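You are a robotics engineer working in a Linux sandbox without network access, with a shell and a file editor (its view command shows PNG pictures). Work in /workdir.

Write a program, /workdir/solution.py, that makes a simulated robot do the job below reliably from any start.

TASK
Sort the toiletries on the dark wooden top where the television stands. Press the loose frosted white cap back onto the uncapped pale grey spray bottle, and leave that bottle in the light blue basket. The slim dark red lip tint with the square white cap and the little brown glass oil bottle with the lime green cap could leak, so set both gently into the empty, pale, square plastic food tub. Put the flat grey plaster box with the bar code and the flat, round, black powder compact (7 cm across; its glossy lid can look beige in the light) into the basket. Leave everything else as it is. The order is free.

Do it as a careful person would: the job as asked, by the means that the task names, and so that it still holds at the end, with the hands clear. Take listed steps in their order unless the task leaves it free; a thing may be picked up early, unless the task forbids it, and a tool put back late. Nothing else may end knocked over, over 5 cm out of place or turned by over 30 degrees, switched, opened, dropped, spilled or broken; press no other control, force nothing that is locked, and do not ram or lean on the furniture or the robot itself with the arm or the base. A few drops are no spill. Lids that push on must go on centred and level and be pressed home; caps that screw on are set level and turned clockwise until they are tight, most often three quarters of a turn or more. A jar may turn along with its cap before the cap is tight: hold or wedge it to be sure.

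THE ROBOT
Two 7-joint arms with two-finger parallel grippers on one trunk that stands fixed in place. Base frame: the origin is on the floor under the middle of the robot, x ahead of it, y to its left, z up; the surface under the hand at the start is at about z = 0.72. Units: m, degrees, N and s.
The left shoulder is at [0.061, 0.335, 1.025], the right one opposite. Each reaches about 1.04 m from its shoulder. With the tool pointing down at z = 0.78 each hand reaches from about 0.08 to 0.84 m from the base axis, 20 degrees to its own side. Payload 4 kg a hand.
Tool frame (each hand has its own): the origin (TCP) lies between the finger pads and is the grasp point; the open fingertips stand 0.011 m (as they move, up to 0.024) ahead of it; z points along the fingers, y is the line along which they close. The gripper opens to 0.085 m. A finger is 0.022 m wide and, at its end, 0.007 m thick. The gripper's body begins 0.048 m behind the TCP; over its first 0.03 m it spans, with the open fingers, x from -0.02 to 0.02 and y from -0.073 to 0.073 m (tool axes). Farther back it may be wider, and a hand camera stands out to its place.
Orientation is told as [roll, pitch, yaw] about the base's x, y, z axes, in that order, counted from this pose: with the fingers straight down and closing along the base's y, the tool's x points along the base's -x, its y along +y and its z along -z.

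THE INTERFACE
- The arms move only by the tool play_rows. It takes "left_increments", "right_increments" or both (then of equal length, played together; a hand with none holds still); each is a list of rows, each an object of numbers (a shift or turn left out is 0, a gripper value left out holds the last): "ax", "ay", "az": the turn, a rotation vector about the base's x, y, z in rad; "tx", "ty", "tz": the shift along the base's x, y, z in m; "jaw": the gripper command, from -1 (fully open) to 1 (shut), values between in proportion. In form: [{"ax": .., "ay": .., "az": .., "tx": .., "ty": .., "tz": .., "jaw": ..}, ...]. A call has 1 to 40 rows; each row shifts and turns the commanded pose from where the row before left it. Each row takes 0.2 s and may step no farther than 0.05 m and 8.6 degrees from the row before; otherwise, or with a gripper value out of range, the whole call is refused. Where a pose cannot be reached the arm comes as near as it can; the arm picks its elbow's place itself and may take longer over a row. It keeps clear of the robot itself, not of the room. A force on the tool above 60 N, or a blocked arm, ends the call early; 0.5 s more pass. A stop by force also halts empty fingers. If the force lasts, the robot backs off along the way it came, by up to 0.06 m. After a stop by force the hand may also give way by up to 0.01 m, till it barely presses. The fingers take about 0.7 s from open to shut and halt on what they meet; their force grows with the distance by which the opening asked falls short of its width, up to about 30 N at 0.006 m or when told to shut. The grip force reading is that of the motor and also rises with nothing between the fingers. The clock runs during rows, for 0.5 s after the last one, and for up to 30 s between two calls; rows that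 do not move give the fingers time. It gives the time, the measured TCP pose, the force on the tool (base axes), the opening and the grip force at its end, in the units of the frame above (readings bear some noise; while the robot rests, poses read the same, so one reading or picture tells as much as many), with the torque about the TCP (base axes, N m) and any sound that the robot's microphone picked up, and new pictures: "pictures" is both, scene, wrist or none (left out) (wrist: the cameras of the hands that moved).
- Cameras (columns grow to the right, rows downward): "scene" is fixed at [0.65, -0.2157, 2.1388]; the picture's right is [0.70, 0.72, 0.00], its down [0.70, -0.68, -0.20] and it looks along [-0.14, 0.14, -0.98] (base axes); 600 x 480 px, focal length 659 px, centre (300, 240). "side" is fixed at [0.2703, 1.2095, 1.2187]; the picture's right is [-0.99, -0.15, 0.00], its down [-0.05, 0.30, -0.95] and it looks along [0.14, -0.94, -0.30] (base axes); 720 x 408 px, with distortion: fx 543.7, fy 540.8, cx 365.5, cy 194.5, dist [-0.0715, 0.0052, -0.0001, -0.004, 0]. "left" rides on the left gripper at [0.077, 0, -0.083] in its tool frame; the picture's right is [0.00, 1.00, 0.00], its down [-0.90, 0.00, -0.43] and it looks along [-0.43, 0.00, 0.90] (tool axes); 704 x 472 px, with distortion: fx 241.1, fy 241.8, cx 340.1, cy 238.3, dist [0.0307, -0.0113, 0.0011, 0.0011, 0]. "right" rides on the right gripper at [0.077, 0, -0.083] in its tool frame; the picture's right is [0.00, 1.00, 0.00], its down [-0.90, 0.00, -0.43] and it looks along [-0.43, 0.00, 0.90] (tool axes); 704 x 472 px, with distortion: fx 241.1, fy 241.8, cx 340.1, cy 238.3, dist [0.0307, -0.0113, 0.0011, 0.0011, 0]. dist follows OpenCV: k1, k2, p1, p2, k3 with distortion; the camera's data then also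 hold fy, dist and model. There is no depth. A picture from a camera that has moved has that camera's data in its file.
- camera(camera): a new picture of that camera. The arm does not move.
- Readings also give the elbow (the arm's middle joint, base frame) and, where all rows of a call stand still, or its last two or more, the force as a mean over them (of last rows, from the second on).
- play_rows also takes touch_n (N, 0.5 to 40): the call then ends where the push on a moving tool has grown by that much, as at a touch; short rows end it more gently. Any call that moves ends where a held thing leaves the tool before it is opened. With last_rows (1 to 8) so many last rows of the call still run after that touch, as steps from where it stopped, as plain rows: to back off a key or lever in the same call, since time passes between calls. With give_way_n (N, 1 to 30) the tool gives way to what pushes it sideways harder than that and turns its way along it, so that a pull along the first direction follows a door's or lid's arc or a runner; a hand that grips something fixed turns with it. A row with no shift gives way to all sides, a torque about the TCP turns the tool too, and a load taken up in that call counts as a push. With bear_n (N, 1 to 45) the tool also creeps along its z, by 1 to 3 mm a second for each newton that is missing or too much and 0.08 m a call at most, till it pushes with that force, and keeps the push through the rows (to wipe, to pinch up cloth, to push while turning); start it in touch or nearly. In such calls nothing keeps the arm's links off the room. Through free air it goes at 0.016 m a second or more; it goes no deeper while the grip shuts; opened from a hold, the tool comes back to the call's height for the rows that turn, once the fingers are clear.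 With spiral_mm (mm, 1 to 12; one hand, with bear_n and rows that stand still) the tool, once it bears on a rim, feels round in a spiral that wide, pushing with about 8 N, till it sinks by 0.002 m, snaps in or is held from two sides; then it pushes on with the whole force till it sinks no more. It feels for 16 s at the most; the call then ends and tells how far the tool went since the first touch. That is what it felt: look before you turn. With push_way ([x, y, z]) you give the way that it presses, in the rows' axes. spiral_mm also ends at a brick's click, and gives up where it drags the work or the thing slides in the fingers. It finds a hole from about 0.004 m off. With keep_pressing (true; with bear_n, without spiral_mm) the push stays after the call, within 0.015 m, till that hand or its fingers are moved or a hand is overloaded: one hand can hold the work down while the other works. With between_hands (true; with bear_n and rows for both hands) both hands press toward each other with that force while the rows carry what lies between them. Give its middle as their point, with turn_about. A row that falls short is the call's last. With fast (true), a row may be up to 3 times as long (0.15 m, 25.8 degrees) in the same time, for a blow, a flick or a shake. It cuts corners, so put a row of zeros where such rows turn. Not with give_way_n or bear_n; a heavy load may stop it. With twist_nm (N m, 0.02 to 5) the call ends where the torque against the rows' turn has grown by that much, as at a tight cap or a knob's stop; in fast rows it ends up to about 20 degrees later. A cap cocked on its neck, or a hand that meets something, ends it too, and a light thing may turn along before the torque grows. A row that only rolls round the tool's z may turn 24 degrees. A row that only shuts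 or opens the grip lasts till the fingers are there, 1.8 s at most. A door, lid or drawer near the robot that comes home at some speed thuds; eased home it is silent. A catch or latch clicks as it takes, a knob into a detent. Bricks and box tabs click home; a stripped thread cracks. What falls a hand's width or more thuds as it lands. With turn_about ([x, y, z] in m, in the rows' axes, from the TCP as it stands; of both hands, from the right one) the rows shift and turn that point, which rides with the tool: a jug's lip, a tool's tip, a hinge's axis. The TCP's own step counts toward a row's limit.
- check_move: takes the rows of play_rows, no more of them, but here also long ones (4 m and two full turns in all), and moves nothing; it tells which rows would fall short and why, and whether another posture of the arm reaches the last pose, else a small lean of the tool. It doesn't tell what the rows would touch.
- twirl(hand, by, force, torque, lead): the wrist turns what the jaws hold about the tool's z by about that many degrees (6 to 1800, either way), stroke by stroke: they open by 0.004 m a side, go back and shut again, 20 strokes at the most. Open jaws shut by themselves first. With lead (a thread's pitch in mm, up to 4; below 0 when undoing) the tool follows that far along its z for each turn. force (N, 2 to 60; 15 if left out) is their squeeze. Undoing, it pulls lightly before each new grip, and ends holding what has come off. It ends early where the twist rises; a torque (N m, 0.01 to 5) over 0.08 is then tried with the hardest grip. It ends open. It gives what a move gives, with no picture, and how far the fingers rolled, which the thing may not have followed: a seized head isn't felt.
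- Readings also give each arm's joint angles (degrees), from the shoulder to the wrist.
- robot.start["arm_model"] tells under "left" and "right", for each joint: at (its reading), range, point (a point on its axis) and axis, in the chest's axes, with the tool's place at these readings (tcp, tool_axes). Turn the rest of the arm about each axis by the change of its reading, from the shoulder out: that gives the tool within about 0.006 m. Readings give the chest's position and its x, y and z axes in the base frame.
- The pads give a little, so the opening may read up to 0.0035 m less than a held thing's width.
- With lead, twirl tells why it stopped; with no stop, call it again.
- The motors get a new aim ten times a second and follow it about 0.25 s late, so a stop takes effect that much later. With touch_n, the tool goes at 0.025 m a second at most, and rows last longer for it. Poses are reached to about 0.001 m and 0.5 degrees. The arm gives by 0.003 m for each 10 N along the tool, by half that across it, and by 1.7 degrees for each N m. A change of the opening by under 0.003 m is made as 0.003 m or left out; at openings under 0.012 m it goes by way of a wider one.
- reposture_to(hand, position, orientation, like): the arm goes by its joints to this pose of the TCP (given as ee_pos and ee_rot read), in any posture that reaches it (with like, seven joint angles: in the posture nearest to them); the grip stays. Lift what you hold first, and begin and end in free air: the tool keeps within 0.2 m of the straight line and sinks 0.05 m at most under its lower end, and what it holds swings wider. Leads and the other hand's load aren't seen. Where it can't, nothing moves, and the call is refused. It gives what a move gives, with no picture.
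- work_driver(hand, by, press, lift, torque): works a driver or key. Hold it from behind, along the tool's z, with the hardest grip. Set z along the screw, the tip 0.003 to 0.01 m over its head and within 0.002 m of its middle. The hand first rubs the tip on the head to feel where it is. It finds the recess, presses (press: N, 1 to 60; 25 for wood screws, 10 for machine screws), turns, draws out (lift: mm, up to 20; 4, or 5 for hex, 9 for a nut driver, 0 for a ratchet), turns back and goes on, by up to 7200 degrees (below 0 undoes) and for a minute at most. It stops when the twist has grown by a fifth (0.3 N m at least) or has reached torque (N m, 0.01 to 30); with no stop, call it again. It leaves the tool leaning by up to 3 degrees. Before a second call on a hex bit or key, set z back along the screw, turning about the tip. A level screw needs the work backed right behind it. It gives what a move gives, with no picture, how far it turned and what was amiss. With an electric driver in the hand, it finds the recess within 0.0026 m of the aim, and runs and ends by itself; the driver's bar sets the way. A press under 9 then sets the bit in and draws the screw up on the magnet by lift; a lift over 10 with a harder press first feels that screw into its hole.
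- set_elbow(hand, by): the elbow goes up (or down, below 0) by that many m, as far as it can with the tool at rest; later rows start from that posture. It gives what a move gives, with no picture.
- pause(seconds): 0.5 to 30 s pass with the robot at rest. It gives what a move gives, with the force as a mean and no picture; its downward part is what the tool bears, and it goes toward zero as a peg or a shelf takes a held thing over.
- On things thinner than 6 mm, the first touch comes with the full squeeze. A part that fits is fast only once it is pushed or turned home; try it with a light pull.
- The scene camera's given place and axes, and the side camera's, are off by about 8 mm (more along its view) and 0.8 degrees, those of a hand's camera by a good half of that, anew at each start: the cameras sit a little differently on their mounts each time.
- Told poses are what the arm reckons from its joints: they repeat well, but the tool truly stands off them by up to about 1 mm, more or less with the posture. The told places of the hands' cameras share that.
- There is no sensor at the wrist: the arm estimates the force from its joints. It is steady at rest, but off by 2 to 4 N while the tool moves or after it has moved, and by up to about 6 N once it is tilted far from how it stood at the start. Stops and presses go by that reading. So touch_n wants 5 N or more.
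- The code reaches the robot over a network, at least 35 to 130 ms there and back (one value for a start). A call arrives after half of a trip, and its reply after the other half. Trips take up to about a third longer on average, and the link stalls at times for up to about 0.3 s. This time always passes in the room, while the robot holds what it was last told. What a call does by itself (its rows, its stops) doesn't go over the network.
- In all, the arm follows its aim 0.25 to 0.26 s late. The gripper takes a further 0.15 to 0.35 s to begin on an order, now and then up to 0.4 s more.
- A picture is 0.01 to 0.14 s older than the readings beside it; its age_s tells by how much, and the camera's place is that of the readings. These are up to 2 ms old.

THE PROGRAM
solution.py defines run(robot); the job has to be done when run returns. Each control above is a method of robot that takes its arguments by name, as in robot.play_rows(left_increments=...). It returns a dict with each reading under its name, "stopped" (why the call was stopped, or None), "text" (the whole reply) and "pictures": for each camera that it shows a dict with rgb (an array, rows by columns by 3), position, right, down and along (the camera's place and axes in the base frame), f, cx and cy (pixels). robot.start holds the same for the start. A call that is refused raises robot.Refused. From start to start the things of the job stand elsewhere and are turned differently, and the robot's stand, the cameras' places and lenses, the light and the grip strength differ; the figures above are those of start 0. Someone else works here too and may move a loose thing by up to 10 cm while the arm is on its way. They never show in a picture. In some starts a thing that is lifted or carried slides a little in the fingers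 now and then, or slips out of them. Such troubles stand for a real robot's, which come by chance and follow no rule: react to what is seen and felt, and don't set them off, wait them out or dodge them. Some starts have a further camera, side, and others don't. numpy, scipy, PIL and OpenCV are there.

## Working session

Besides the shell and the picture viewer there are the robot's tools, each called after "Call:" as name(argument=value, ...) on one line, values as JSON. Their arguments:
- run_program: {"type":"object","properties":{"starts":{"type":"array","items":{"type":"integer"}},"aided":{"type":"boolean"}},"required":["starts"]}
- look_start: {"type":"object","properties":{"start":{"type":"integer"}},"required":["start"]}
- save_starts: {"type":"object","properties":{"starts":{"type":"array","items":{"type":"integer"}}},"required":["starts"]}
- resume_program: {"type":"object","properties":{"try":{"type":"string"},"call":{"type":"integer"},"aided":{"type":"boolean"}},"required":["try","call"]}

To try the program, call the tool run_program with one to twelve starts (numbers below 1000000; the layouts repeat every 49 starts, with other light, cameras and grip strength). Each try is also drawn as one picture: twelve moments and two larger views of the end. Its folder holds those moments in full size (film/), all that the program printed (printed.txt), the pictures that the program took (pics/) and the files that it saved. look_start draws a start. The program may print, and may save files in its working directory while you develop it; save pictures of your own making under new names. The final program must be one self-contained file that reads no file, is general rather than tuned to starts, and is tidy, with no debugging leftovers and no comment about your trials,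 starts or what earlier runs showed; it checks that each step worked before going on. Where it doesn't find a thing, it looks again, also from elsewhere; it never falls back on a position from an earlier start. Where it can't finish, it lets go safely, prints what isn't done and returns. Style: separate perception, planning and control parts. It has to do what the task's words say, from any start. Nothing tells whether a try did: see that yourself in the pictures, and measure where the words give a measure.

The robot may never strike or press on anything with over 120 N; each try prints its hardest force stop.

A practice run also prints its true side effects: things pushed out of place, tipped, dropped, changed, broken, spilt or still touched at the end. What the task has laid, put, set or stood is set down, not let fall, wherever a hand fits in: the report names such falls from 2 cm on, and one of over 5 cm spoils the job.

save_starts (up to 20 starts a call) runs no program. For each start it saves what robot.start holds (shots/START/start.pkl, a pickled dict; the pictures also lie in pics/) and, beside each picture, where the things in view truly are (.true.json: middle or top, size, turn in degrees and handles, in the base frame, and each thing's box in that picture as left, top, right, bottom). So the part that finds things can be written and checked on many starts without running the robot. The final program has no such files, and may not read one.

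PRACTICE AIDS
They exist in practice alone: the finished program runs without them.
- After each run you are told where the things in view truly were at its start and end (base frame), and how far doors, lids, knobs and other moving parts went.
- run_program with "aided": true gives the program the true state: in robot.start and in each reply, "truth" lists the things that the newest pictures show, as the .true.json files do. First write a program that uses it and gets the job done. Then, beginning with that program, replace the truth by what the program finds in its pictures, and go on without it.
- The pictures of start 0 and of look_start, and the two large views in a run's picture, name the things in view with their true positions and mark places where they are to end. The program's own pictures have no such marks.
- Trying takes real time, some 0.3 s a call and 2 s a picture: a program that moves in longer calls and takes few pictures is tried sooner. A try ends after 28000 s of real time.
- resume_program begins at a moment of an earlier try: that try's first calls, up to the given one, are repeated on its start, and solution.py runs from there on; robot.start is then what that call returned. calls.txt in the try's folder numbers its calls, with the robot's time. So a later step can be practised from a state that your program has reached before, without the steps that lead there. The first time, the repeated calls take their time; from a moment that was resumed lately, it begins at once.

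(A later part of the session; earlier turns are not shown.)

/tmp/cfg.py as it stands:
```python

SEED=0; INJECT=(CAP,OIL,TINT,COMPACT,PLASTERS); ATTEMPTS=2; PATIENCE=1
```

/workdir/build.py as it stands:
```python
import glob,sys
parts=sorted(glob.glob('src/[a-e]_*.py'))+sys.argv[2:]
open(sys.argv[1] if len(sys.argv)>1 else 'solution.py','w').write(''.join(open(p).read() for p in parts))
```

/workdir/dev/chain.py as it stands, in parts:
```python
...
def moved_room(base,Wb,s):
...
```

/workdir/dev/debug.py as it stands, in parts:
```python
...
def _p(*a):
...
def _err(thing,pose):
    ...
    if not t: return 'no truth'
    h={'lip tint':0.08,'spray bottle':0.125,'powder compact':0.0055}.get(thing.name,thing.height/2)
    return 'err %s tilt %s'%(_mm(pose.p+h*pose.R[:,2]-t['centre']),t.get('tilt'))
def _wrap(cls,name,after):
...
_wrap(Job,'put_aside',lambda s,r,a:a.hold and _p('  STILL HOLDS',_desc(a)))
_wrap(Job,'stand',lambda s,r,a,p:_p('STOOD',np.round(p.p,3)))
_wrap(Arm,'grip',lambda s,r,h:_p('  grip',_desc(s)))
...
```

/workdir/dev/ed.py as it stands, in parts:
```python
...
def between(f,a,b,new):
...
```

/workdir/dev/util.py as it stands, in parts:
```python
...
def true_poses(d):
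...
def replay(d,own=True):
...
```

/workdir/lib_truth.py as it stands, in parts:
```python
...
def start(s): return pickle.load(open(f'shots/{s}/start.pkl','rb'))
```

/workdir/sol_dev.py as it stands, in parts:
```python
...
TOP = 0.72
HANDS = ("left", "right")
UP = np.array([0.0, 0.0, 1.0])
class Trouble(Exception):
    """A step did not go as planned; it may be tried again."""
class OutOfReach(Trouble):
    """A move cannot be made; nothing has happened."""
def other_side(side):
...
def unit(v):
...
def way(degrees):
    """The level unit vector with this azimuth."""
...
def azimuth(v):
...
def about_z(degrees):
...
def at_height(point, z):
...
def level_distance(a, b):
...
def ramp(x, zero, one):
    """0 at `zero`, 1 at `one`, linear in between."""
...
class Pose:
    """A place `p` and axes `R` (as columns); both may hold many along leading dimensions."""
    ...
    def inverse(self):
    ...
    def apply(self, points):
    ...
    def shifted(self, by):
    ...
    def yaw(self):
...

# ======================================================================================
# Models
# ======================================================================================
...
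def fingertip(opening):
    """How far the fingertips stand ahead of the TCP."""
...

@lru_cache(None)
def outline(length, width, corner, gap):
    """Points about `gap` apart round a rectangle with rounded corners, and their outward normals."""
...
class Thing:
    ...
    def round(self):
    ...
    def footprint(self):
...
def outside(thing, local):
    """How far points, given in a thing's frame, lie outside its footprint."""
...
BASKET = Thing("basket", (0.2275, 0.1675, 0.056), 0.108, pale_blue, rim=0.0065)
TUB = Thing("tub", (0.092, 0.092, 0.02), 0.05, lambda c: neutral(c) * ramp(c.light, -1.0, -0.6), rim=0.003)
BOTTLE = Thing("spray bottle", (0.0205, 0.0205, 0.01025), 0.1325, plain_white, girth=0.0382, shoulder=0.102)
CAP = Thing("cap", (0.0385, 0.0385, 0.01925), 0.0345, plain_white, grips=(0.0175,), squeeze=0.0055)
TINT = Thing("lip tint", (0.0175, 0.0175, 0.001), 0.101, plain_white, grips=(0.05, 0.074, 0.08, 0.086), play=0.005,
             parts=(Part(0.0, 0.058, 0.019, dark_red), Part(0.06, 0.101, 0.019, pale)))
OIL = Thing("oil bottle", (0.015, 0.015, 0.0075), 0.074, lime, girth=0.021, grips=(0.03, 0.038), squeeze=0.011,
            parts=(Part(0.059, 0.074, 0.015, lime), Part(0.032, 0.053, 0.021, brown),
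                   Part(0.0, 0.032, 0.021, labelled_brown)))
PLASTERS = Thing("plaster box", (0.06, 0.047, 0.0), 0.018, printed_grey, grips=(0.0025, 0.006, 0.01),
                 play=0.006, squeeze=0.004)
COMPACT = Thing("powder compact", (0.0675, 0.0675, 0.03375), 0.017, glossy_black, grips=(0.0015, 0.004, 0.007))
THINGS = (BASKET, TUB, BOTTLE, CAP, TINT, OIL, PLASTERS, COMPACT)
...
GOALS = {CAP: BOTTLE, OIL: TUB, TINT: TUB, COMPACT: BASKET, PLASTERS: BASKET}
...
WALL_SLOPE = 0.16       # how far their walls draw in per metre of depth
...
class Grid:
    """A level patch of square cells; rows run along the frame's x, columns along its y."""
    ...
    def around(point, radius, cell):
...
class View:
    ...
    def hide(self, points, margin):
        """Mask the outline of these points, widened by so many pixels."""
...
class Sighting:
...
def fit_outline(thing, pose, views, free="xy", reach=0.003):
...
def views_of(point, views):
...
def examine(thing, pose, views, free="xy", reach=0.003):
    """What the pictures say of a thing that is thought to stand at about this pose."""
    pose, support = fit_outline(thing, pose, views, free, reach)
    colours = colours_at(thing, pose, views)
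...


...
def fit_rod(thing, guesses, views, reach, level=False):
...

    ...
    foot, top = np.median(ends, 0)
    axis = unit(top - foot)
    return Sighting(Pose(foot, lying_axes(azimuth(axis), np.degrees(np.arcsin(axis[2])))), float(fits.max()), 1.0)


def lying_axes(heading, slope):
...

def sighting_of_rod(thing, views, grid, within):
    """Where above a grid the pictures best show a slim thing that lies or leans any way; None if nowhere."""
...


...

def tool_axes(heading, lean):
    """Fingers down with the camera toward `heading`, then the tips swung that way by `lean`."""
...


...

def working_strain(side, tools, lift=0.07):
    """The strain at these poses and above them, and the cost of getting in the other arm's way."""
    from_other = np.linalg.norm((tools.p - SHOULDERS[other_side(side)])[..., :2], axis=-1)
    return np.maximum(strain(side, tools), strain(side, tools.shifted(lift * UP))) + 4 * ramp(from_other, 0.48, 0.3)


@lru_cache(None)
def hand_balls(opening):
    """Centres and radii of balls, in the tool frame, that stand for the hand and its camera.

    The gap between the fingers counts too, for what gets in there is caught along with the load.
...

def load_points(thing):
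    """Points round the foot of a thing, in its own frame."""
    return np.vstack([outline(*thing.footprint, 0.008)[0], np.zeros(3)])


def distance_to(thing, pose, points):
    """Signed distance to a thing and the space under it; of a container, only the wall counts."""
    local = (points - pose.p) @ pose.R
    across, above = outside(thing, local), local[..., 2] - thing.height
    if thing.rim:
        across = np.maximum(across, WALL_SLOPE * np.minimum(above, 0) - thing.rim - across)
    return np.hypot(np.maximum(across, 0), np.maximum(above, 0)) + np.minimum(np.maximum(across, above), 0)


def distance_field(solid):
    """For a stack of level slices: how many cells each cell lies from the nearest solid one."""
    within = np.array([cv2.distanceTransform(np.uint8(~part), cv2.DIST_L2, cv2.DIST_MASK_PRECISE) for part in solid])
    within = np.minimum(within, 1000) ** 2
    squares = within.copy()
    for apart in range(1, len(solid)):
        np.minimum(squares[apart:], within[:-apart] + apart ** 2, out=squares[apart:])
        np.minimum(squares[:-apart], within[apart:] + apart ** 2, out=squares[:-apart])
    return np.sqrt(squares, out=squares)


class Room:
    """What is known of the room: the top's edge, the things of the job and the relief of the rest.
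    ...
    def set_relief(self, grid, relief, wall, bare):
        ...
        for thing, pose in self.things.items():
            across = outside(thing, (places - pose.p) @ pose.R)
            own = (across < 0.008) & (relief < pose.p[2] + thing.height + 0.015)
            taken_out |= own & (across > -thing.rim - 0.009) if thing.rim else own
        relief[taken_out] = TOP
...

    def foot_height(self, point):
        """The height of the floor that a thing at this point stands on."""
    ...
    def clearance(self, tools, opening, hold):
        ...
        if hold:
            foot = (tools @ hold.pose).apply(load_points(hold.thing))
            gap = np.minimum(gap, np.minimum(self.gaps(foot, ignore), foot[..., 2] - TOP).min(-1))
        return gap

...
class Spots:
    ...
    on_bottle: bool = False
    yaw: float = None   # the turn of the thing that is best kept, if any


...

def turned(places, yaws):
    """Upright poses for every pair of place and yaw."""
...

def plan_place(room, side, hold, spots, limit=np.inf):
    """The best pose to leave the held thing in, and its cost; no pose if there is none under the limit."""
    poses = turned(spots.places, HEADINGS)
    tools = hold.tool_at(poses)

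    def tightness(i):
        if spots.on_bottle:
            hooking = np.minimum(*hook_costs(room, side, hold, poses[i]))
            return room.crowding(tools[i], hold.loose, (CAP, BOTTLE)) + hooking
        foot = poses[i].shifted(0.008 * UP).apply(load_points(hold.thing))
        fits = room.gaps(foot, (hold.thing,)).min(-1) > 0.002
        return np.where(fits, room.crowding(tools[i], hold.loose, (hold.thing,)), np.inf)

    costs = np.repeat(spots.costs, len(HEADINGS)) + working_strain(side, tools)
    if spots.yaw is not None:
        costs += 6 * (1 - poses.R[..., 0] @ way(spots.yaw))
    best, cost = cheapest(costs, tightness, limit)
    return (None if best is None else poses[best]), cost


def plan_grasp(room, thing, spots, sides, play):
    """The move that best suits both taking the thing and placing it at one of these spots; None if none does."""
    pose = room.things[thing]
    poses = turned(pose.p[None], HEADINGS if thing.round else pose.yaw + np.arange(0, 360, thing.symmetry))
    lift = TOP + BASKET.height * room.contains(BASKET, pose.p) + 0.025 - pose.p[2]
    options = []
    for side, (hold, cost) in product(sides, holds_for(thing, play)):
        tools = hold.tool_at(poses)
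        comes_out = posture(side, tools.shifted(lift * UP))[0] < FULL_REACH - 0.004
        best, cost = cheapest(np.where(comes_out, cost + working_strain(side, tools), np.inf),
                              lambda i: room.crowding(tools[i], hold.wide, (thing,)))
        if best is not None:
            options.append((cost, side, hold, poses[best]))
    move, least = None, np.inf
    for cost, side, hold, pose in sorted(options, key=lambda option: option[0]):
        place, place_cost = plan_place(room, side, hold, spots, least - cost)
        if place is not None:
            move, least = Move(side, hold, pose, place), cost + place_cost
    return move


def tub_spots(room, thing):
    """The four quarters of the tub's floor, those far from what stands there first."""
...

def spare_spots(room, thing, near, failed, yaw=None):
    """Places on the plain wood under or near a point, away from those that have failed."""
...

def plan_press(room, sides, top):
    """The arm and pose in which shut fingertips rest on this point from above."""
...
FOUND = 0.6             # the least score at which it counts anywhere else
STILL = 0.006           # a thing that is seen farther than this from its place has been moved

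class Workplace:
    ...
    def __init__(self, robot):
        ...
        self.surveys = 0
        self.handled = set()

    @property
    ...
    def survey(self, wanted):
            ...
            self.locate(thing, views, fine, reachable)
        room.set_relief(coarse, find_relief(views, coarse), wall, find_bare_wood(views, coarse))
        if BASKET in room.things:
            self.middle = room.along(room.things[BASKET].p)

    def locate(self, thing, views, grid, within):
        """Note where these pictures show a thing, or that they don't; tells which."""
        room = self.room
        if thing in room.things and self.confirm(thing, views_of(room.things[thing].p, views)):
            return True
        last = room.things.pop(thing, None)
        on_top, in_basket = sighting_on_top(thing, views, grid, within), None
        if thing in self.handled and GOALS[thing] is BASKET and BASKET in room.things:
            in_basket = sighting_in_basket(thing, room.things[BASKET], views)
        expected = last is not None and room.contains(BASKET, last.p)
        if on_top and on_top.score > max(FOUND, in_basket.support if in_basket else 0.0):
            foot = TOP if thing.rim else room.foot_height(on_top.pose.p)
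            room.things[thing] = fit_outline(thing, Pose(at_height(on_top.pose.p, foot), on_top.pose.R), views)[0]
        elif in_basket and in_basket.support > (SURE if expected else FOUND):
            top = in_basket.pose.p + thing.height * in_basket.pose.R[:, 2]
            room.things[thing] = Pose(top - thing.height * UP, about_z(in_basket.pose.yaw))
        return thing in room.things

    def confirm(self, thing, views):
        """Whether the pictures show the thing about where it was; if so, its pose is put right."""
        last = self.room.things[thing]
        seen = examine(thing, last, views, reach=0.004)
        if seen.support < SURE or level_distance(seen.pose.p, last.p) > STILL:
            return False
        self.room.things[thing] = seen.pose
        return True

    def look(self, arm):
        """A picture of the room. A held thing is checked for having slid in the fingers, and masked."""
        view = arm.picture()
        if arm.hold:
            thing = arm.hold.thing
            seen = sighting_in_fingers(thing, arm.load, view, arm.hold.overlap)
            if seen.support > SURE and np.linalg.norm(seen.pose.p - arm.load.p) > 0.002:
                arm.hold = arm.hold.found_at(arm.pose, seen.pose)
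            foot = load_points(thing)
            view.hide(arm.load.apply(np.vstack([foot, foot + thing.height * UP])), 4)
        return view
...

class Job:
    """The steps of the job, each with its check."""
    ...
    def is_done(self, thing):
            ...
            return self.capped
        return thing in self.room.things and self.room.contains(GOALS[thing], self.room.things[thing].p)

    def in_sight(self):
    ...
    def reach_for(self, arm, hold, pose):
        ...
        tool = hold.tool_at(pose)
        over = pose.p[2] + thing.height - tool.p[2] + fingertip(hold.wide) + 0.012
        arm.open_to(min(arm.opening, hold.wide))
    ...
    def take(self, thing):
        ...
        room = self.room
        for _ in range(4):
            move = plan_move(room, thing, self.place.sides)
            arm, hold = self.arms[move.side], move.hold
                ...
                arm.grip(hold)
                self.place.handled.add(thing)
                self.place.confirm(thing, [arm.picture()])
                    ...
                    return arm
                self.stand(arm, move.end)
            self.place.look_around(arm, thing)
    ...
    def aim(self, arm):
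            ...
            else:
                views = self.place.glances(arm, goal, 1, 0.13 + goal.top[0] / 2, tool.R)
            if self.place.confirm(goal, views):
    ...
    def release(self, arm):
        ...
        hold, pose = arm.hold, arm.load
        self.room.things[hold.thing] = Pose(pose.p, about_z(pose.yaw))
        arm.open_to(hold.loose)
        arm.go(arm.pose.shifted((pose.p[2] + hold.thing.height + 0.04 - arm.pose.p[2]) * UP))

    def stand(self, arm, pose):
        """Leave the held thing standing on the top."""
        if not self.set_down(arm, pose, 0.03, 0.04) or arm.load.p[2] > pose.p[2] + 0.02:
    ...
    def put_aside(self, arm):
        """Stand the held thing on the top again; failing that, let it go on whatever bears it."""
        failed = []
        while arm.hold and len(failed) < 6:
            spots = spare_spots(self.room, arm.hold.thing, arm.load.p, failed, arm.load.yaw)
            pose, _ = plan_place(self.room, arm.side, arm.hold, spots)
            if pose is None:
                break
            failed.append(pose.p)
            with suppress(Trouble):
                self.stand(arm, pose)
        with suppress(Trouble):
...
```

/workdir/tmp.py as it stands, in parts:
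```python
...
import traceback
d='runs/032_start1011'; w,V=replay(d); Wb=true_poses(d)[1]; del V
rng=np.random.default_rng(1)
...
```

```bash
cd /workdir; cat > /tmp/e1.py <<'E'
from dev.ed import *
# perception: frames and resting
sub(B,'''    axis = unit(top - foot)
    return Sighting(Pose(foot, lying_axes(azimuth(axis), np.degrees(np.arcsin(axis[2])))), float(fits.max()), 1.0)
''','''    axis = unit(top - foot)
    across = unit(np.cross(axis, guesses.R[0, :, 0]))
    return Sighting(Pose(foot, np.column_stack([np.cross(across, axis), across, axis])), float(fits.max()), 1.0)
''')
between(B,"def sighting_of_rod(","# ======================================================================================\n# Perception: heights",'''def at_rest(thing, pose, floor_under):
    """This pose of a toppled thing, with each end that is about on a floor put right on it."""
    ends = pose.apply(np.outer([0, thing.height], UP))
    for end in ends:
        resting = floor_under(end) + thing.footprint[1] / 2 * np.linalg.norm(pose.R[:2, 2])
        if end[2] < resting + 0.008:
            end[2] = resting
    axis = unit(ends[1] - ends[0])
    return Pose(ends[0], lying_axes(azimuth(axis), np.degrees(np.arcsin(axis[2]))))


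def sighting_of_rod(thing, views, grid, within, floor_under):
    """Where above a grid the pictures best show a slim thing that lies or leans any way; None if nowhere."""
    telling, found = thing.parts[0], []
    axes = lying_axes(*(a.ravel() for a in np.meshgrid(np.arange(0.0, 360, 10), np.arange(-35.0, 90, 12))))
    for point in colour_peaks(telling.looks, views, grid, within, 5):
        own = views_of(point, views)
        rough = fit_rod(thing, Pose(point - (telling.low + telling.high) / 2 * axes[..., 2], axes), own, 0.007)
        found.append(fit_rod(thing, at_rest(thing, rough.pose, floor_under)[None], own, 0.002, level=True))
    return max(found, key=lambda s: s.score, default=None)


''')
sub(B,'''    """What the pictures say of a thing that is thought to stand at about this pose."""
''','''    """What the pictures say of a thing that is thought to be at about this pose."""
    if thing.parts and not pose.upright:
        return fit_rod(thing, pose[None], views, reach, level=True)
''')
# planning
between(C,"def load_points(thing):","def distance_field(",'''def load_points(thing):
    """Points round a thing from its foot to its top, in its own frame."""
    ring = np.vstack([outline(*thing.footprint, 0.008)[0], np.zeros(3)])
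    return np.vstack([ring + z * UP for z in np.linspace(0, thing.height, 2 + int(thing.height / 0.02))])


def highest(thing, pose):
    return pose.apply(load_points(thing))[:, 2].max()


def focus(thing, pose):
    """The point of a thing that pictures are aimed at."""
    return pose.p + thing.height * pose.R[:, 2] * (1.0 if pose.upright else 0.5)


def distance_to(thing, pose, points):
    """Signed distance to a thing and the space it stands over; of a container, only the wall counts."""
    local = (points - pose.p) @ pose.R
    across = outside(thing, local)
    above = np.maximum(local[..., 2] - thing.height, -local[..., 2] - 0.3 * pose.R[2, 2])
    if thing.rim:
        across = np.maximum(across, WALL_SLOPE * np.minimum(above, 0) - thing.rim - across)
    return np.hypot(np.maximum(across, 0), np.maximum(above, 0)) + np.minimum(np.maximum(across, above), 0)


''')
sub(C,'''            across = outside(thing, (places - pose.p) @ pose.R)
            own = (across < 0.008) & (relief < pose.p[2] + thing.height + 0.015)
''','''            local = (places + (relief - TOP)[..., None] * UP - pose.p) @ pose.R
            across, along = outside(thing, local), local[..., 2]
            own = (across < 0.008) & (along < thing.height + 0.015) & (pose.upright | (along > -0.008))
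''')
sub(C,'''            foot = (tools @ hold.pose).apply(load_points(hold.thing))
            gap = np.minimum(gap, np.minimum(self.gaps(foot, ignore), foot[..., 2] - TOP).min(-1))
''','''            load = (tools @ hold.pose).apply(load_points(hold.thing))
            gap = np.minimum(gap, np.minimum(self.gaps(load, ignore), load[..., 2] - TOP).min(-1))
''')
sub(C,'''    def foot_height(self, point):''','''    def after(self, move):
        """The room as it will be when this move has been made."""
        later = copy(self)
        later.things = {**self.things, move.hold.thing: move.end}
        return later

    def foot_height(self, point):''')
sub(C,'''    yaw: float = None   # the turn of the thing that is best kept, if any
''','''    yaw: float = None       # the turn of the thing that is best, if any
    lying: bool = False     # the thing is to lie on its side, with its middle at the place
''')
sub(C,'''def turned(places, yaws):''','''def holds_across(thing, play):
    """The ways to hold a toppled thing from the side of it that is up, each with its cost."""
    width = thing.footprint[1]
    for camera, lean, (rank, height) in product((1, -1), np.arange(30.0, 140, 7.5), enumerate(thing.grips[:2])):
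        axes = tool_axes(90.0 - 90.0 * camera, camera * lean)
        pad_end = np.array([width / 2 - 0.002 - 0.011 * abs(axes[0, 0]), 0.0, height])
        yield Hold(thing, width, Pose(pad_end - fingertip(width) * axes[:, 2], axes).inverse(), play), 0.35 * rank


def turned(places, yaws):''')
between(C,"def plan_place(","def tub_spots(",'''def plan_place(room, side, hold, spots, limit=np.inf):
    """The best pose to leave the held thing in, and its cost; no pose if there is none under the limit."""
    thing, poses = hold.thing, turned(spots.places, HEADINGS)
    costs = np.repeat(spots.costs, len(HEADINGS))
    if spots.yaw is not None:
        costs += 6 * (1 - poses.R[..., 0] @ way(spots.yaw))
    if spots.lying:
        poses = poses @ Pose(np.array([-thing.height, 0.0, thing.footprint[1]]) / 2, lying_axes(0.0, 0.0))
    tools = hold.tool_at(poses)

    def tightness(i):
        if spots.on_bottle:
            hooking = np.minimum(*hook_costs(room, side, hold, poses[i]))
            return room.crowding(tools[i], hold.loose, (CAP, BOTTLE)) + hooking
        fits = room.gaps(poses[i].shifted(0.008 * UP).apply(load_points(thing)), (thing,)).min(-1) > 0.002
        return np.where(fits, room.crowding(tools[i], hold.loose, (thing,)), np.inf)

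    best, cost = cheapest(costs + working_strain(side, tools), tightness, limit)
    return (None if best is None else poses[best]), cost


def plan_grasp(room, thing, spots, sides, play):
    """The move that best suits both taking the thing and placing it at one of these spots; None if none does."""
    pose = room.things[thing]
    poses = pose @ turned(np.zeros((1, 3)), HEADINGS if thing.round else np.arange(0, 360, thing.symmetry))
    holds = [*holds_for(thing, play), *(() if pose.upright else holds_across(thing, play))]
    lift = TOP + BASKET.height * room.contains(BASKET, pose.p) + 0.025 - pose.p[2]
    options = []
    for side, (hold, cost) in product(sides, holds):
        tools = hold.tool_at(poses)
        comes_out = posture(side, tools.shifted(lift * UP))[0] < FULL_REACH - 0.004
        best, cost = cheapest(np.where(comes_out, cost + working_strain(side, tools), np.inf),
                              lambda i: room.crowding(tools[i], hold.wide, (thing,)))
        if best is not None:
            options.append((cost, side, hold, poses[best]))
    move, least = None, np.inf
    for cost, side, hold, pose in sorted(options, key=lambda option: option[0]):
        place, place_cost = plan_place(room, side, hold, spots, least - cost)
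        if place is not None:
            move, least = Move(side, hold, pose, place), cost + place_cost
    return move


''')
between(C,"def spare_spots(","def plan_press(",'''def spare_spots(room, thing, near, failed, yaw=None, lying=False):
    """Places on the plain wood under or near a point, away from those that have failed."""
    origin, radius = at_height(near, TOP), (thing.height if lying else thing.footprint[0]) / 2
    places = origin + np.vstack([np.zeros(3), *(r * way(np.arange(0.0, 360, 12)) for r in np.arange(0.02, 0.25, 0.02))])
    costs = 30 * np.linalg.norm(places - origin, axis=1) + 20 * ramp(room.bare_radius(places) - radius, 0.012, -0.008)
    costs[room.depth(places) < 0.02 + radius] = np.inf
    for i, place in enumerate(places):
        if room.foot_height(place) > TOP or any(level_distance(place, spot) < 0.05 for spot in failed):
            costs[i] = np.inf
    return Spots(places, costs, yaw=yaw, lying=lying)


def plan_direct(room, thing, sides, play):
    """A move right to the thing's goal; None if no one hold serves all the way."""
    return plan_grasp(room, thing, goal_spots(room, thing), sides, play)


def plan_stopover(room, thing, sides, play):
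    """A move to a place on the top from where the thing can be brought to its goal; None if there is none."""
    midway, failed = (room.things[thing].p + room.things[GOALS[thing]].p) / 2, []
    for _ in range(6):
        move = plan_grasp(room, thing, spare_spots(room, thing, midway, failed), sides, play)
        if move is None:
            break
        if plan_direct(room.after(move), thing, sides, thing.play):
            return replace(move, final=False)
        failed.append(move.end.p)
    return None


def plan_laying(room, thing, sides, play):
    """A move that lays a toppled thing where it can be stood up; None if there is none."""
    return None


def plan_move(room, thing, sides):
    """The next move of a thing toward its goal. Only where it is hemmed in are the fingers opened less than usual."""
    for play, plan in product((thing.play, 0.0035), (plan_direct, plan_stopover, plan_laying)):
        if move := plan(room, thing, sides, play):
            return move
    raise Trouble(f"no way to take and place the {thing.name}")


''')
E
python -c "exec(open('/tmp/e1.py').read())"; python build.py sol_dev.py; cat dev/chain.py
```

```text
"""The chain of plans for every stand, with one measured room carried over."""
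from dev.util import *
import sol_dev as S
def moved_room(base,Wb,s):
    P,W=true_poses('x_start%d'%s); T=W@Wb.inverse(); r=copy(base)
    r.edge=T@base.edge; r.grid=Grid(T@base.grid.frame,base.grid.shape,base.grid.cell)
    r.things={t:T@p for t,p in base.things.items()}
    for t in (TUB,COMPACT):
        if P[t] is None: return None
        r.things[t]=P[t]
    return r
def glance(room,side,start,thing,distance,axes,opening,hold):
    target=room.things[thing].p+thing.height*UP
    for k,tool in enumerate(islice(plan_glances(room,side,axes,target,distance,opening,hold),8)):
        with suppress(OutOfReach):
            legs=plan_path(room,side,start,tool,opening,None,hold); return tool,posture(side,legs[1])[0].max()
    raise Trouble('no glance at '+thing.name)
def step(room,thing):
    m=plan_move(room,thing,HANDS); side,hold,pose,goal=m.side,m.hold,m.start,m.end
    room.things[thing]=pose; tool=hold.tool_at(pose)
    over=pose.p[2]+thing.height-tool.p[2]+fingertip(hold.wide)+0.012
    home=Pose(SHOULDERS[side]+[0.3,0,0],tool_axes(0.0,0.0))
    home=plan_parking(room,side,home,[Pose(SHOULDERS[other_side(side)]+[0.3,0,0],home.R)])[0]
    plan_path(room,side,home,tool.shifted((over+0.04)*UP),hold.wide)
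    if not m.final:
        legs=plan_path(room,side,tool,hold.tool_at(goal).shifted(0.03*UP),hold.width,None,hold); room.things[thing]=goal
        t=hold.tool_at(goal); t=Pose(at_height(t.p,goal.p[2]+thing.height+0.04),t.R); glance(room,side,t,thing,0.22,t.R,hold.loose,None)
        return 'STOP[%s%d/%.3f %s bare %.3f]'%(side[0],round(np.degrees(np.arcsin(tool.R[2,0]))),posture(side,legs[1])[0].max(),goal.p[:2].round(2),room.bare_radius(goal.p[None])[0])+step(room,thing)
    G=GOALS[thing]; place,_=plan_place(room,side,hold,goal_spots(room,thing))
    g,r1=glance(room,side,tool,G,0.13+G.top[0]/2,hold.tool_at(place).R,hold.width,hold)
    above=0.042 if thing is CAP else max(TOP+G.height-place.p[2],0.0)+0.025
    legs=plan_path(room,side,g,hold.tool_at(place).shifted(above*UP),hold.width,None,hold)
    r2=posture(side,legs[1])[0].max()
    room.things[thing]=place; t=hold.tool_at(place); t=Pose(at_height(t.p,place.p[2]+thing.height+0.04),t.R)
    r3=posture(side,t)[0]
    if thing is CAP: plan_press(room,HANDS,place.p+CAP.height*UP)
    else: glance(room,side,t,thing if G is BASKET else G,0.22,t.R,hold.loose,None)
    return '%s%d/%.3f'%(side[0],round(np.degrees(np.arcsin(tool.R[2,0]))),max(r1,r2,r3))
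def chain(room,order):
    out=[]
    for thing in order:
        keep=room.things[thing]
        try: out.append(step(room,thing))
        except Trouble as t: out.append('!!%s: %s'%(thing.name,t)); room.things[thing]=keep
    return out
if __name__=='__main__':
    d=sys.argv[1]; w,V=replay(d); Wb=true_poses(d)[1]; del V
    order=[globals()[n] for n in sys.argv[2].split(',')]
    for s in (map(int,sys.argv[3:]) if sys.argv[3:] else range(49)):
        room=moved_room(w.room,Wb,s)
        if room is None: print(s,'no truth'); continue
        t0=time.time(); print(s,*chain(room,order),'%.0fs'%(time.time()-t0),flush=True)
```

```bash
cd /workdir; nproc; cat > /tmp/v.py <<'E'
from dev.chain import *
d='runs/032_start1011'; w,V=replay(d); Wb=true_poses(d)[1]; del V
import pickle
for s in (0,2,20):
    room=moved_room(w.room,Wb,s); W=true_poses('x_start%d'%s)[1]
    print('stand',s,'edge yaw',room.edge.yaw.round(),'tub',(W.inverse()@room.things[TUB]).p.round(2),'compact',(W.inverse()@room.things[COMPACT]).p.round(2))
    for t in (TINT,OIL):
      for xy in ((0.46,0.1),(0.5,0.22),(0.45,-0.3)):
        p=W.apply(np.array([[*xy,TOP]]))[0]; out=[]; t0=time.time()
        for h in range(0,360,30):
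            r=copy(room); r.things=dict(room.things); r.things.pop(COMPACT); r.things[t]=Pose(p,about_z(h+W.yaw))@Pose(np.array([-t.height,0,t.footprint[1]])/2,lying_axes(0.,0.))
            if r.gaps(r.things[t].shifted(0.005*UP).apply(load_points(t)),(t,)).min()<0: out.append('  x '); continue
            m=plan_direct(r,t,HANDS,t.play); k='D'
            if not m: m=plan_grasp(r,t,spare_spots(r,t,p,[]),HANDS,t.play); k='S'
            if not m: m=plan_grasp(r,t,spare_spots(r,t,p,[],lying=True),HANDS,t.play); k='L'
            out.append('%s%3d'%(k,round(np.degrees(np.arctan2(m.hold.pose.R[2,0],-m.hold.pose.R[2,2]))*0+np.degrees(np.arccos(-m.hold.pose.R[2,2])))*np.sign(m.hold.pose.R[0,2])) if m else '  - ')
        print(t.name[:4],xy,'dist',min(level_distance(p,S_) for S_ in SHOULDERS.values()).__round__(2),' '.join(out),'%.0fs'%(time.time()-t0),flush=True)
E
timeout 570 python -c "exec(open('/tmp/v.py').read())"
```

```text
2
stand 0 edge yaw -0.0 tub [0.57 0.37 0.72] compact [0.48 0.09 0.72]
lip  (0.46, 0.1) dist 0.46 S 90 D-60 D 82 D-68   x  D 52 D 60 D 82 L-105 L-90   x  L-98 14s
lip  (0.5, 0.22) dist 0.45 D 82 D 82   x  D-68 D 82 D 45 D-52 D 82   x  D 60 D 90 D 82 3s
lip  (0.45, -0.3) dist 0.39   x  S 90 L-98   x  L-112 L-112   x  S 90 S 75   x  D 60 S 68 10s
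oil  (0.46, 0.1) dist 0.46 S 82 D 60 D 45 D 52 D-45 D 45 D 60 D 60 L-112 L-90 L-90 L-98 19s
oil  (0.5, 0.22) dist 0.45 S 68 S 68 D-45 D-45 S 68 D 45 D-45 D 60 D-45 D-45 S 75 S 75 13s
oil  (0.45, -0.3) dist 0.39 L-128 L 90 L-98   -    -  L-105 D-38 L-90 S 75 S 60   -  S 68 19s
stand 2 edge yaw -46.0 tub [0.54 0.21 0.72] compact [0.42 0.32 0.72]
lip  (0.46, 0.1) dist 0.71 L105 L105 L105 L105   x  D 52 D-60 S-68 L-75 L-75   x  L112 7s
lip  (0.5, 0.22) dist 0.81   x    x    x    x    x    x    x    x    x    x    x    x  0s
lip  (0.45, -0.3) dist 0.46   x  S 90 L-120   x  L-112 L-112   x  S 75 D 60   x  D 60 S 68 11s
oil  (0.46, 0.1) dist 0.71 L105 L 98 L105 L105 S 75 D 45 D 52 L-75 L-75 L-75 L-75 L105 7s
oil  (0.5, 0.22) dist 0.81   x    x    x    x    x    x    x    x    x    x    x    x  0s
oil  (0.45, -0.3) dist 0.46 L-135 L105 L112   -    -  L-105 S-52 S 75 D-45 D-52   -  S 68 20s
stand 20 edge yaw -46.0 tub [0.47 0.22 0.72] compact [0.46 0.07 0.72]
lip  (0.46, 0.1) dist 0.78 L120 L105 L112 L120   x  D-52 D-52 D-60 L-75 L-68   x  L120 5s
lip  (0.5, 0.22) dist 0.88   x    x    x    x    x    x    x    x    x    x    x    x  0s
lip  (0.45, -0.3) dist 0.52   x  S 90 L-112   x  L-105 L-112   x  D-68 D 60   x  S-68 S 90 8s
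oil  (0.46, 0.1) dist 0.78 L112 L105 L105 L112   -  D 45 D-52 L-68 L-68 L-68   -  L120 5s
oil  (0.5, 0.22) dist 0.88   x    x    x    x    x    -    x    x    x    x    x    -  1s
oil  (0.45, -0.3) dist 0.52 L-135 L105 L112   -    -  L-105 S-52 S 68 D-45 S 60   -  S 68 16s
```

```bash
cd /workdir; cat > /tmp/e1.py <<'E'
from dev.ed import *
between(C,"def plan_stopover(","def plan_press(",'''def plan_stopover(room, thing, sides, play, lying=False):
    """A move to a place on the top from where the thing can be brought to its goal; None if there is none.

    A toppled thing that is to stay lying is turned with its top toward the arm: so it can be stood up best.
    """
    midway, failed = (room.things[thing].p + room.things[GOALS[thing]].p) / 2, []
    yaw = azimuth(SHOULDERS[nearest_side(sides, midway)] - midway) if lying else None
    onward = (plan_direct, plan_stopover) if lying else (plan_direct,)
    for _ in range(6):
        move = plan_grasp(room, thing, spare_spots(room, thing, midway, failed, yaw, lying), sides, play)
        if move is None:
            break
        if any(plan(room.after(move), thing, sides, thing.play) for plan in onward):
            return replace(move, final=False)
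        failed.append(focus(thing, move.end))
    return None


def plan_move(room, thing, sides):
    """The next move of a thing toward its goal. Only where it is hemmed in are the fingers opened less than usual."""
    plans = [plan_direct, plan_stopover]
    if not room.things[thing].upright:
        plans.append(partial(plan_stopover, lying=True))
    for play, plan in product((thing.play, 0.0035), plans):
        if move := plan(room, thing, sides, play):
            return move
    raise Trouble(f"no way to take and place the {thing.name}")


''')
sub(C,'''def tool_axes(heading, lean):''','''def nearest_side(sides, point):
    return min(sides, key=lambda side: level_distance(SHOULDERS[side], point))


def tool_axes(heading, lean):''')
between(C,"def working_strain(","@lru_cache(None)\ndef hand_balls",'''def working_strain(side, tools, lift=0.07):
    """The strain at these poses and above them, and the cost of a flat hand and of being in the other arm's way."""
    from_other = np.linalg.norm((tools.p - SHOULDERS[other_side(side)])[..., :2], axis=-1)
    steepness = -tools.R[..., 2, 2]
    flatness = np.where(steepness > 0.35, 4 * ramp(steepness, 0.7, 0.35), np.inf)
    return (np.maximum(strain(side, tools), strain(side, tools.shifted(lift * UP))) + flatness
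            + 4 * ramp(from_other, 0.48, 0.3))


''')
# job
sub(J,'''STILL = 0.006 ''','''HUNCH = 0.35            # the least score at which it is worth a closer look
STILL = 0.006 ''')
sub(J,"        self.handled = set()\n","        self.handled = {}   # for each thing that has been picked up, the middle of its way\n        self.hunches = {}   # for a thing that was not found, where something like it showed\n")
sub(J,'''        room.set_relief(coarse, find_relief(views, coarse), wall, find_bare_wood(views, coarse))
''','''        set_relief = partial(room.set_relief, coarse, find_relief(views, coarse), wall, find_bare_wood(views, coarse))
        set_relief()
        for thing in wanted:
            with suppress(OutOfReach):
                if thing not in room.things and self.look_closer(thing):
                    set_relief()
''')
between(J,"    def locate(self","    def confirm(self",'''    def locate(self, thing, views, grid, within):
        """Note where these pictures show a thing, or that they don't; tells which."""
        room = self.room
        if thing in room.things and self.confirm(thing, views_of(room.things[thing].p, views)):
            return True
        last = room.things.pop(thing, None)
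        on_top, in_basket = sighting_on_top(thing, views, grid, within), None
        if thing in self.handled and GOALS[thing] is BASKET and BASKET in room.things:
            in_basket = sighting_in_basket(thing, room.things[BASKET], views)
        expected = last is not None and room.contains(BASKET, last.p)
        if on_top and on_top.score > max(FOUND, in_basket.support if in_basket else 0.0):
            foot = TOP if thing.rim else room.foot_height(on_top.pose.p)
            room.things[thing] = fit_outline(thing, Pose(at_height(on_top.pose.p, foot), on_top.pose.R), views)[0]
        elif in_basket and in_basket.support > (SURE if expected else FOUND):
            top = in_basket.pose.p + thing.height * in_basket.pose.R[:, 2]
            room.things[thing] = Pose(top - thing.height * UP, about_z(in_basket.pose.yaw))
        elif (toppled := self.sighting_toppled(thing, views)) and toppled.score > FOUND:
            room.things[thing] = toppled.pose
        else:
            self.hunches[thing] = max(filter(None, (on_top, toppled)), key=lambda s: s.score, default=None)
        return thing in room.things

    def sighting_toppled(self, thing, views):
        """Where a slim thing shows that may have fallen on its way; None if nowhere."""
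        if not thing.parts or thing not in self.handled:
            return None
        grid = Grid.around(self.handled[thing], 0.35, 0.003)
        depths = self.room.depth(grid.places(TOP))
        return sighting_of_rod(thing, views, grid, (depths > 0) & (depths < 0.3), self.room.foot_height)

    def locate_near(self, thing, point, views):
        grid = Grid.around(point, 0.14 + thing.top[0] / 2, 0.0015)
        return self.locate(thing, views, grid, np.linalg.norm((grid.places(0.0) - point)[..., :2], axis=-1) < 0.16)

''')
between(J,"            foot = load_points(thing)\n","class Job:",'''            view.hide(arm.load.apply(load_points(thing)), 4)
        return view

    def glances(self, arm, target, count, distance, axes):
        """So many pictures of a point from about this distance, with the hand turned to these axes."""
        views = []
        for tool in islice(plan_glances(self.room, arm.side, axes, target, distance, arm.opening, arm.hold), 8):
            with suppress(OutOfReach):
                self.travel(arm, tool)
                views.append(self.look(arm))
            if len(views) == count:
                break
        if not views:
            raise OutOfReach(f"no place from which the {arm.side} hand could look")
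        return views

    def look_closer(self, thing):
        """Look from near by at the place where something like the thing showed; whether it is found there."""
        room, hunch = self.room, self.hunches.pop(thing, None)
        if hunch is None or hunch.score < HUNCH:
            return False
        target = focus(thing, hunch.pose)
        arm = self.arms[nearest_side(self.sides, target)]
        tool = plan_view(room, arm.side, target + 0.24 * UP, target, room.edge.yaw, limit=6.0)
        if tool is None:
            return False
        self.make_way(arm, [tool])
        return self.locate_near(thing, target, self.glances(arm, target, 4, 0.2, tool.R))

    def look_around(self, arm, thing, count=3):
        """Find a thing again from a few places above where it was, and with it what belongs in it."""
        room, last = self.room, self.room.things[thing]
        views = self.glances(arm, focus(thing, last), count, 0.22, arm.pose.R)
        held = arm.hold.thing if arm.hold else None
        contents = [other for other, pose in room.things.items()
                    if thing is TUB and other not in (TUB, held) and room.contains(TUB, pose.p)]
        for other in (thing, *contents):
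            if not self.locate_near(other, last.p, views):
                raise Trouble(f"the {other.name} is not where it should be")
        if thing is BASKET and level_distance(last.p, room.things[BASKET].p) > STILL:
            raise Trouble("the basket has been moved")


''')
sub(J,"views = self.place.glances(arm, goal, 1, 0.13 + goal.top[0] / 2, tool.R)","views = self.place.glances(arm, focus(goal, before), 1, 0.13 + goal.top[0] / 2, tool.R)")
sub(J,'''        return thing in self.room.things and self.room.contains(GOALS[thing], self.room.things[thing].p)
''','''        pose = self.room.things.get(thing)
        return pose is not None and pose.upright and self.room.contains(GOALS[thing], pose.p)
''')
sub(J,"over = pose.p[2] + thing.height - tool.p[2] + fingertip(hold.wide) + 0.012","over = highest(thing, pose) - tool.p[2] + fingertip(hold.wide) + 0.012")
sub(J,"        for _ in range(4):\n            move = plan_move","        for _ in range(6):\n            move = plan_move")
sub(J,"self.place.handled.add(thing)","self.place.handled[thing] = (move.start.p + move.end.p) / 2")
sub(J,"self.stand(arm, move.end)","self.leave(arm, move.end)")
sub(J,"self.stand(arm, pose)","self.leave(arm, pose)")
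sub(J,'''    def stand(self, arm, pose):
        """Leave the held thing standing on the top."""''','''    def leave(self, arm, pose):
        """Leave the held thing on the top, in this pose."""''')
sub(J,'''        self.room.things[hold.thing] = Pose(pose.p, about_z(pose.yaw))
        arm.open_to(hold.loose)
        arm.go(arm.pose.shifted((pose.p[2] + hold.thing.height + 0.04 - arm.pose.p[2]) * UP))
''','''        self.room.things[hold.thing] = Pose(pose.p, about_z(pose.yaw)) if pose.R[2, 2] > 0.7 else pose
        arm.open_to(hold.loose)
        arm.go(arm.pose.shifted((highest(hold.thing, pose) + 0.04 - arm.pose.p[2]) * UP))
''')
sub(J,'''        """Stand the held thing on the top again; failing that, let it go on whatever bears it."""''','''        """Put the held thing on the top again; failing that, let it go on whatever bears it."""''')
sub(J,'''            spots = spare_spots(self.room, arm.hold.thing, arm.load.p, failed, arm.load.yaw)
''','''            lying = arm.load.R[2, 2] < 0.7
            spots = spare_spots(self.room, arm.hold.thing, arm.load.p, failed, None if lying else arm.load.yaw, lying)
''')
sub(J,"            failed.append(pose.p)\n","            failed.append(focus(arm.hold.thing, pose))\n")
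sub('dev/debug.py',"_wrap(Job,'stand',lambda s,r,a,p:_p('STOOD',np.round(p.p,3)))","""_wrap(Job,'leave',lambda s,r,a,p:_p('LEFT',np.round(p.p,3),np.round(p.R[:,2],2)))
_wrap(Workplace,'look_closer',lambda s,r,t:_p('CLOSER',t.name,r))
_sor=sighting_of_rod
def sighting_of_rod(thing,*a):
    r=_sor(thing,*a); _p('  rod#%d'%_npic[0],thing.name,r and ('%.2f'%r.score,_err(thing,r.pose),round(np.degrees(np.arccos(r.pose.R[2,2]))))); return r
_pm=plan_move
def plan_move(room,thing,*a):
    t0=_time.time(); m=_pm(room,thing,*a); _p('MOVE',thing.name,m.side,m.final,'L%d'%round(np.degrees(np.arccos(-m.hold.pose.R[2,2]))*(np.sign(m.hold.pose.R[0,2]) or 1)),'tilts',[round(np.degrees(np.arccos(q.R[2,2].clip(-1,1)))) for q in (m.start,m.end)],'overlap %.4f'%m.hold.overlap,'play',m.hold.play,'%.0fs'%(_time.time()-t0)); return m""")
sub('dev/debug.py',"""    h={'lip tint':0.08,""","""    h={'oil bottle':0.035,'lip tint':0.08,""")
E
python -c "exec(open('/tmp/e1.py').read())"; python build.py sol_dev.py; awk 'length>120' src/*.py
cat > dev/exp_topple.py <<'E'

def _topple_run(robot):
    job=Job(robot); place,room=job.place,job.room
    place.get_ready(); place.survey(THINGS)
    rng=np.random.default_rng(int(1e6*abs(robot.start['pictures']['scene']['position'][0]))%100000+SEED)
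    for thing in (OIL,TINT):
        try:
            arm=job.take(thing); hold=arm.hold
            a,b=room.things[thing].p,room.things[TUB].p
            for _ in range(300):
                p=a+rng.uniform(-0.1,1)*(b-a)+rng.normal(size=3)*[0.02,0.02,0]
                if room.depth(p)<0.07: continue
                z=room.surface(p+0.02*way(np.arange(0,360,45.))).max()
                ax=Rotation.from_rotvec(np.radians(rng.uniform(15,25))*way(rng.uniform(0,360))).as_matrix()
                pose=Pose(at_height(p,z+rng.uniform(0.025,0.05)),ax@arm.load.R); tool=hold.tool_at(pose)
                if np.isfinite(strain(arm.side,tool)) and room.clearance(tool[None],0.06,hold)[0]>0.015: break
            place.travel(arm,tool); _p('TOPPLE',thing.name,np.round(pose.p,3))
            arm.open_to(0.06); robot.pause(seconds=2); arm.go(arm.pose.shifted(0.06*UP)); room.things.pop(thing)
            job.clear_hands()
        except Trouble: job.clear_hands()
        GOALS.pop(CAP,None); GOALS.pop(COMPACT,None); GOALS.pop(PLASTERS,None)
        keep=dict(GOALS); GOALS.clear(); GOALS[thing]=TUB
        place.get_ready=lambda:None
        print(thing.name,job.run()); GOALS.update(keep)
_run=_topple_run
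E
printf '\nSEED=0; ATTEMPTS=3\n' > /tmp/cfg.py; python build.py solution.py dev/debug.py dev/exp_topple.py /tmp/cfg.py; python -m pyflakes solution.py 2>/dev/null | head
```

```text
(no output)
```

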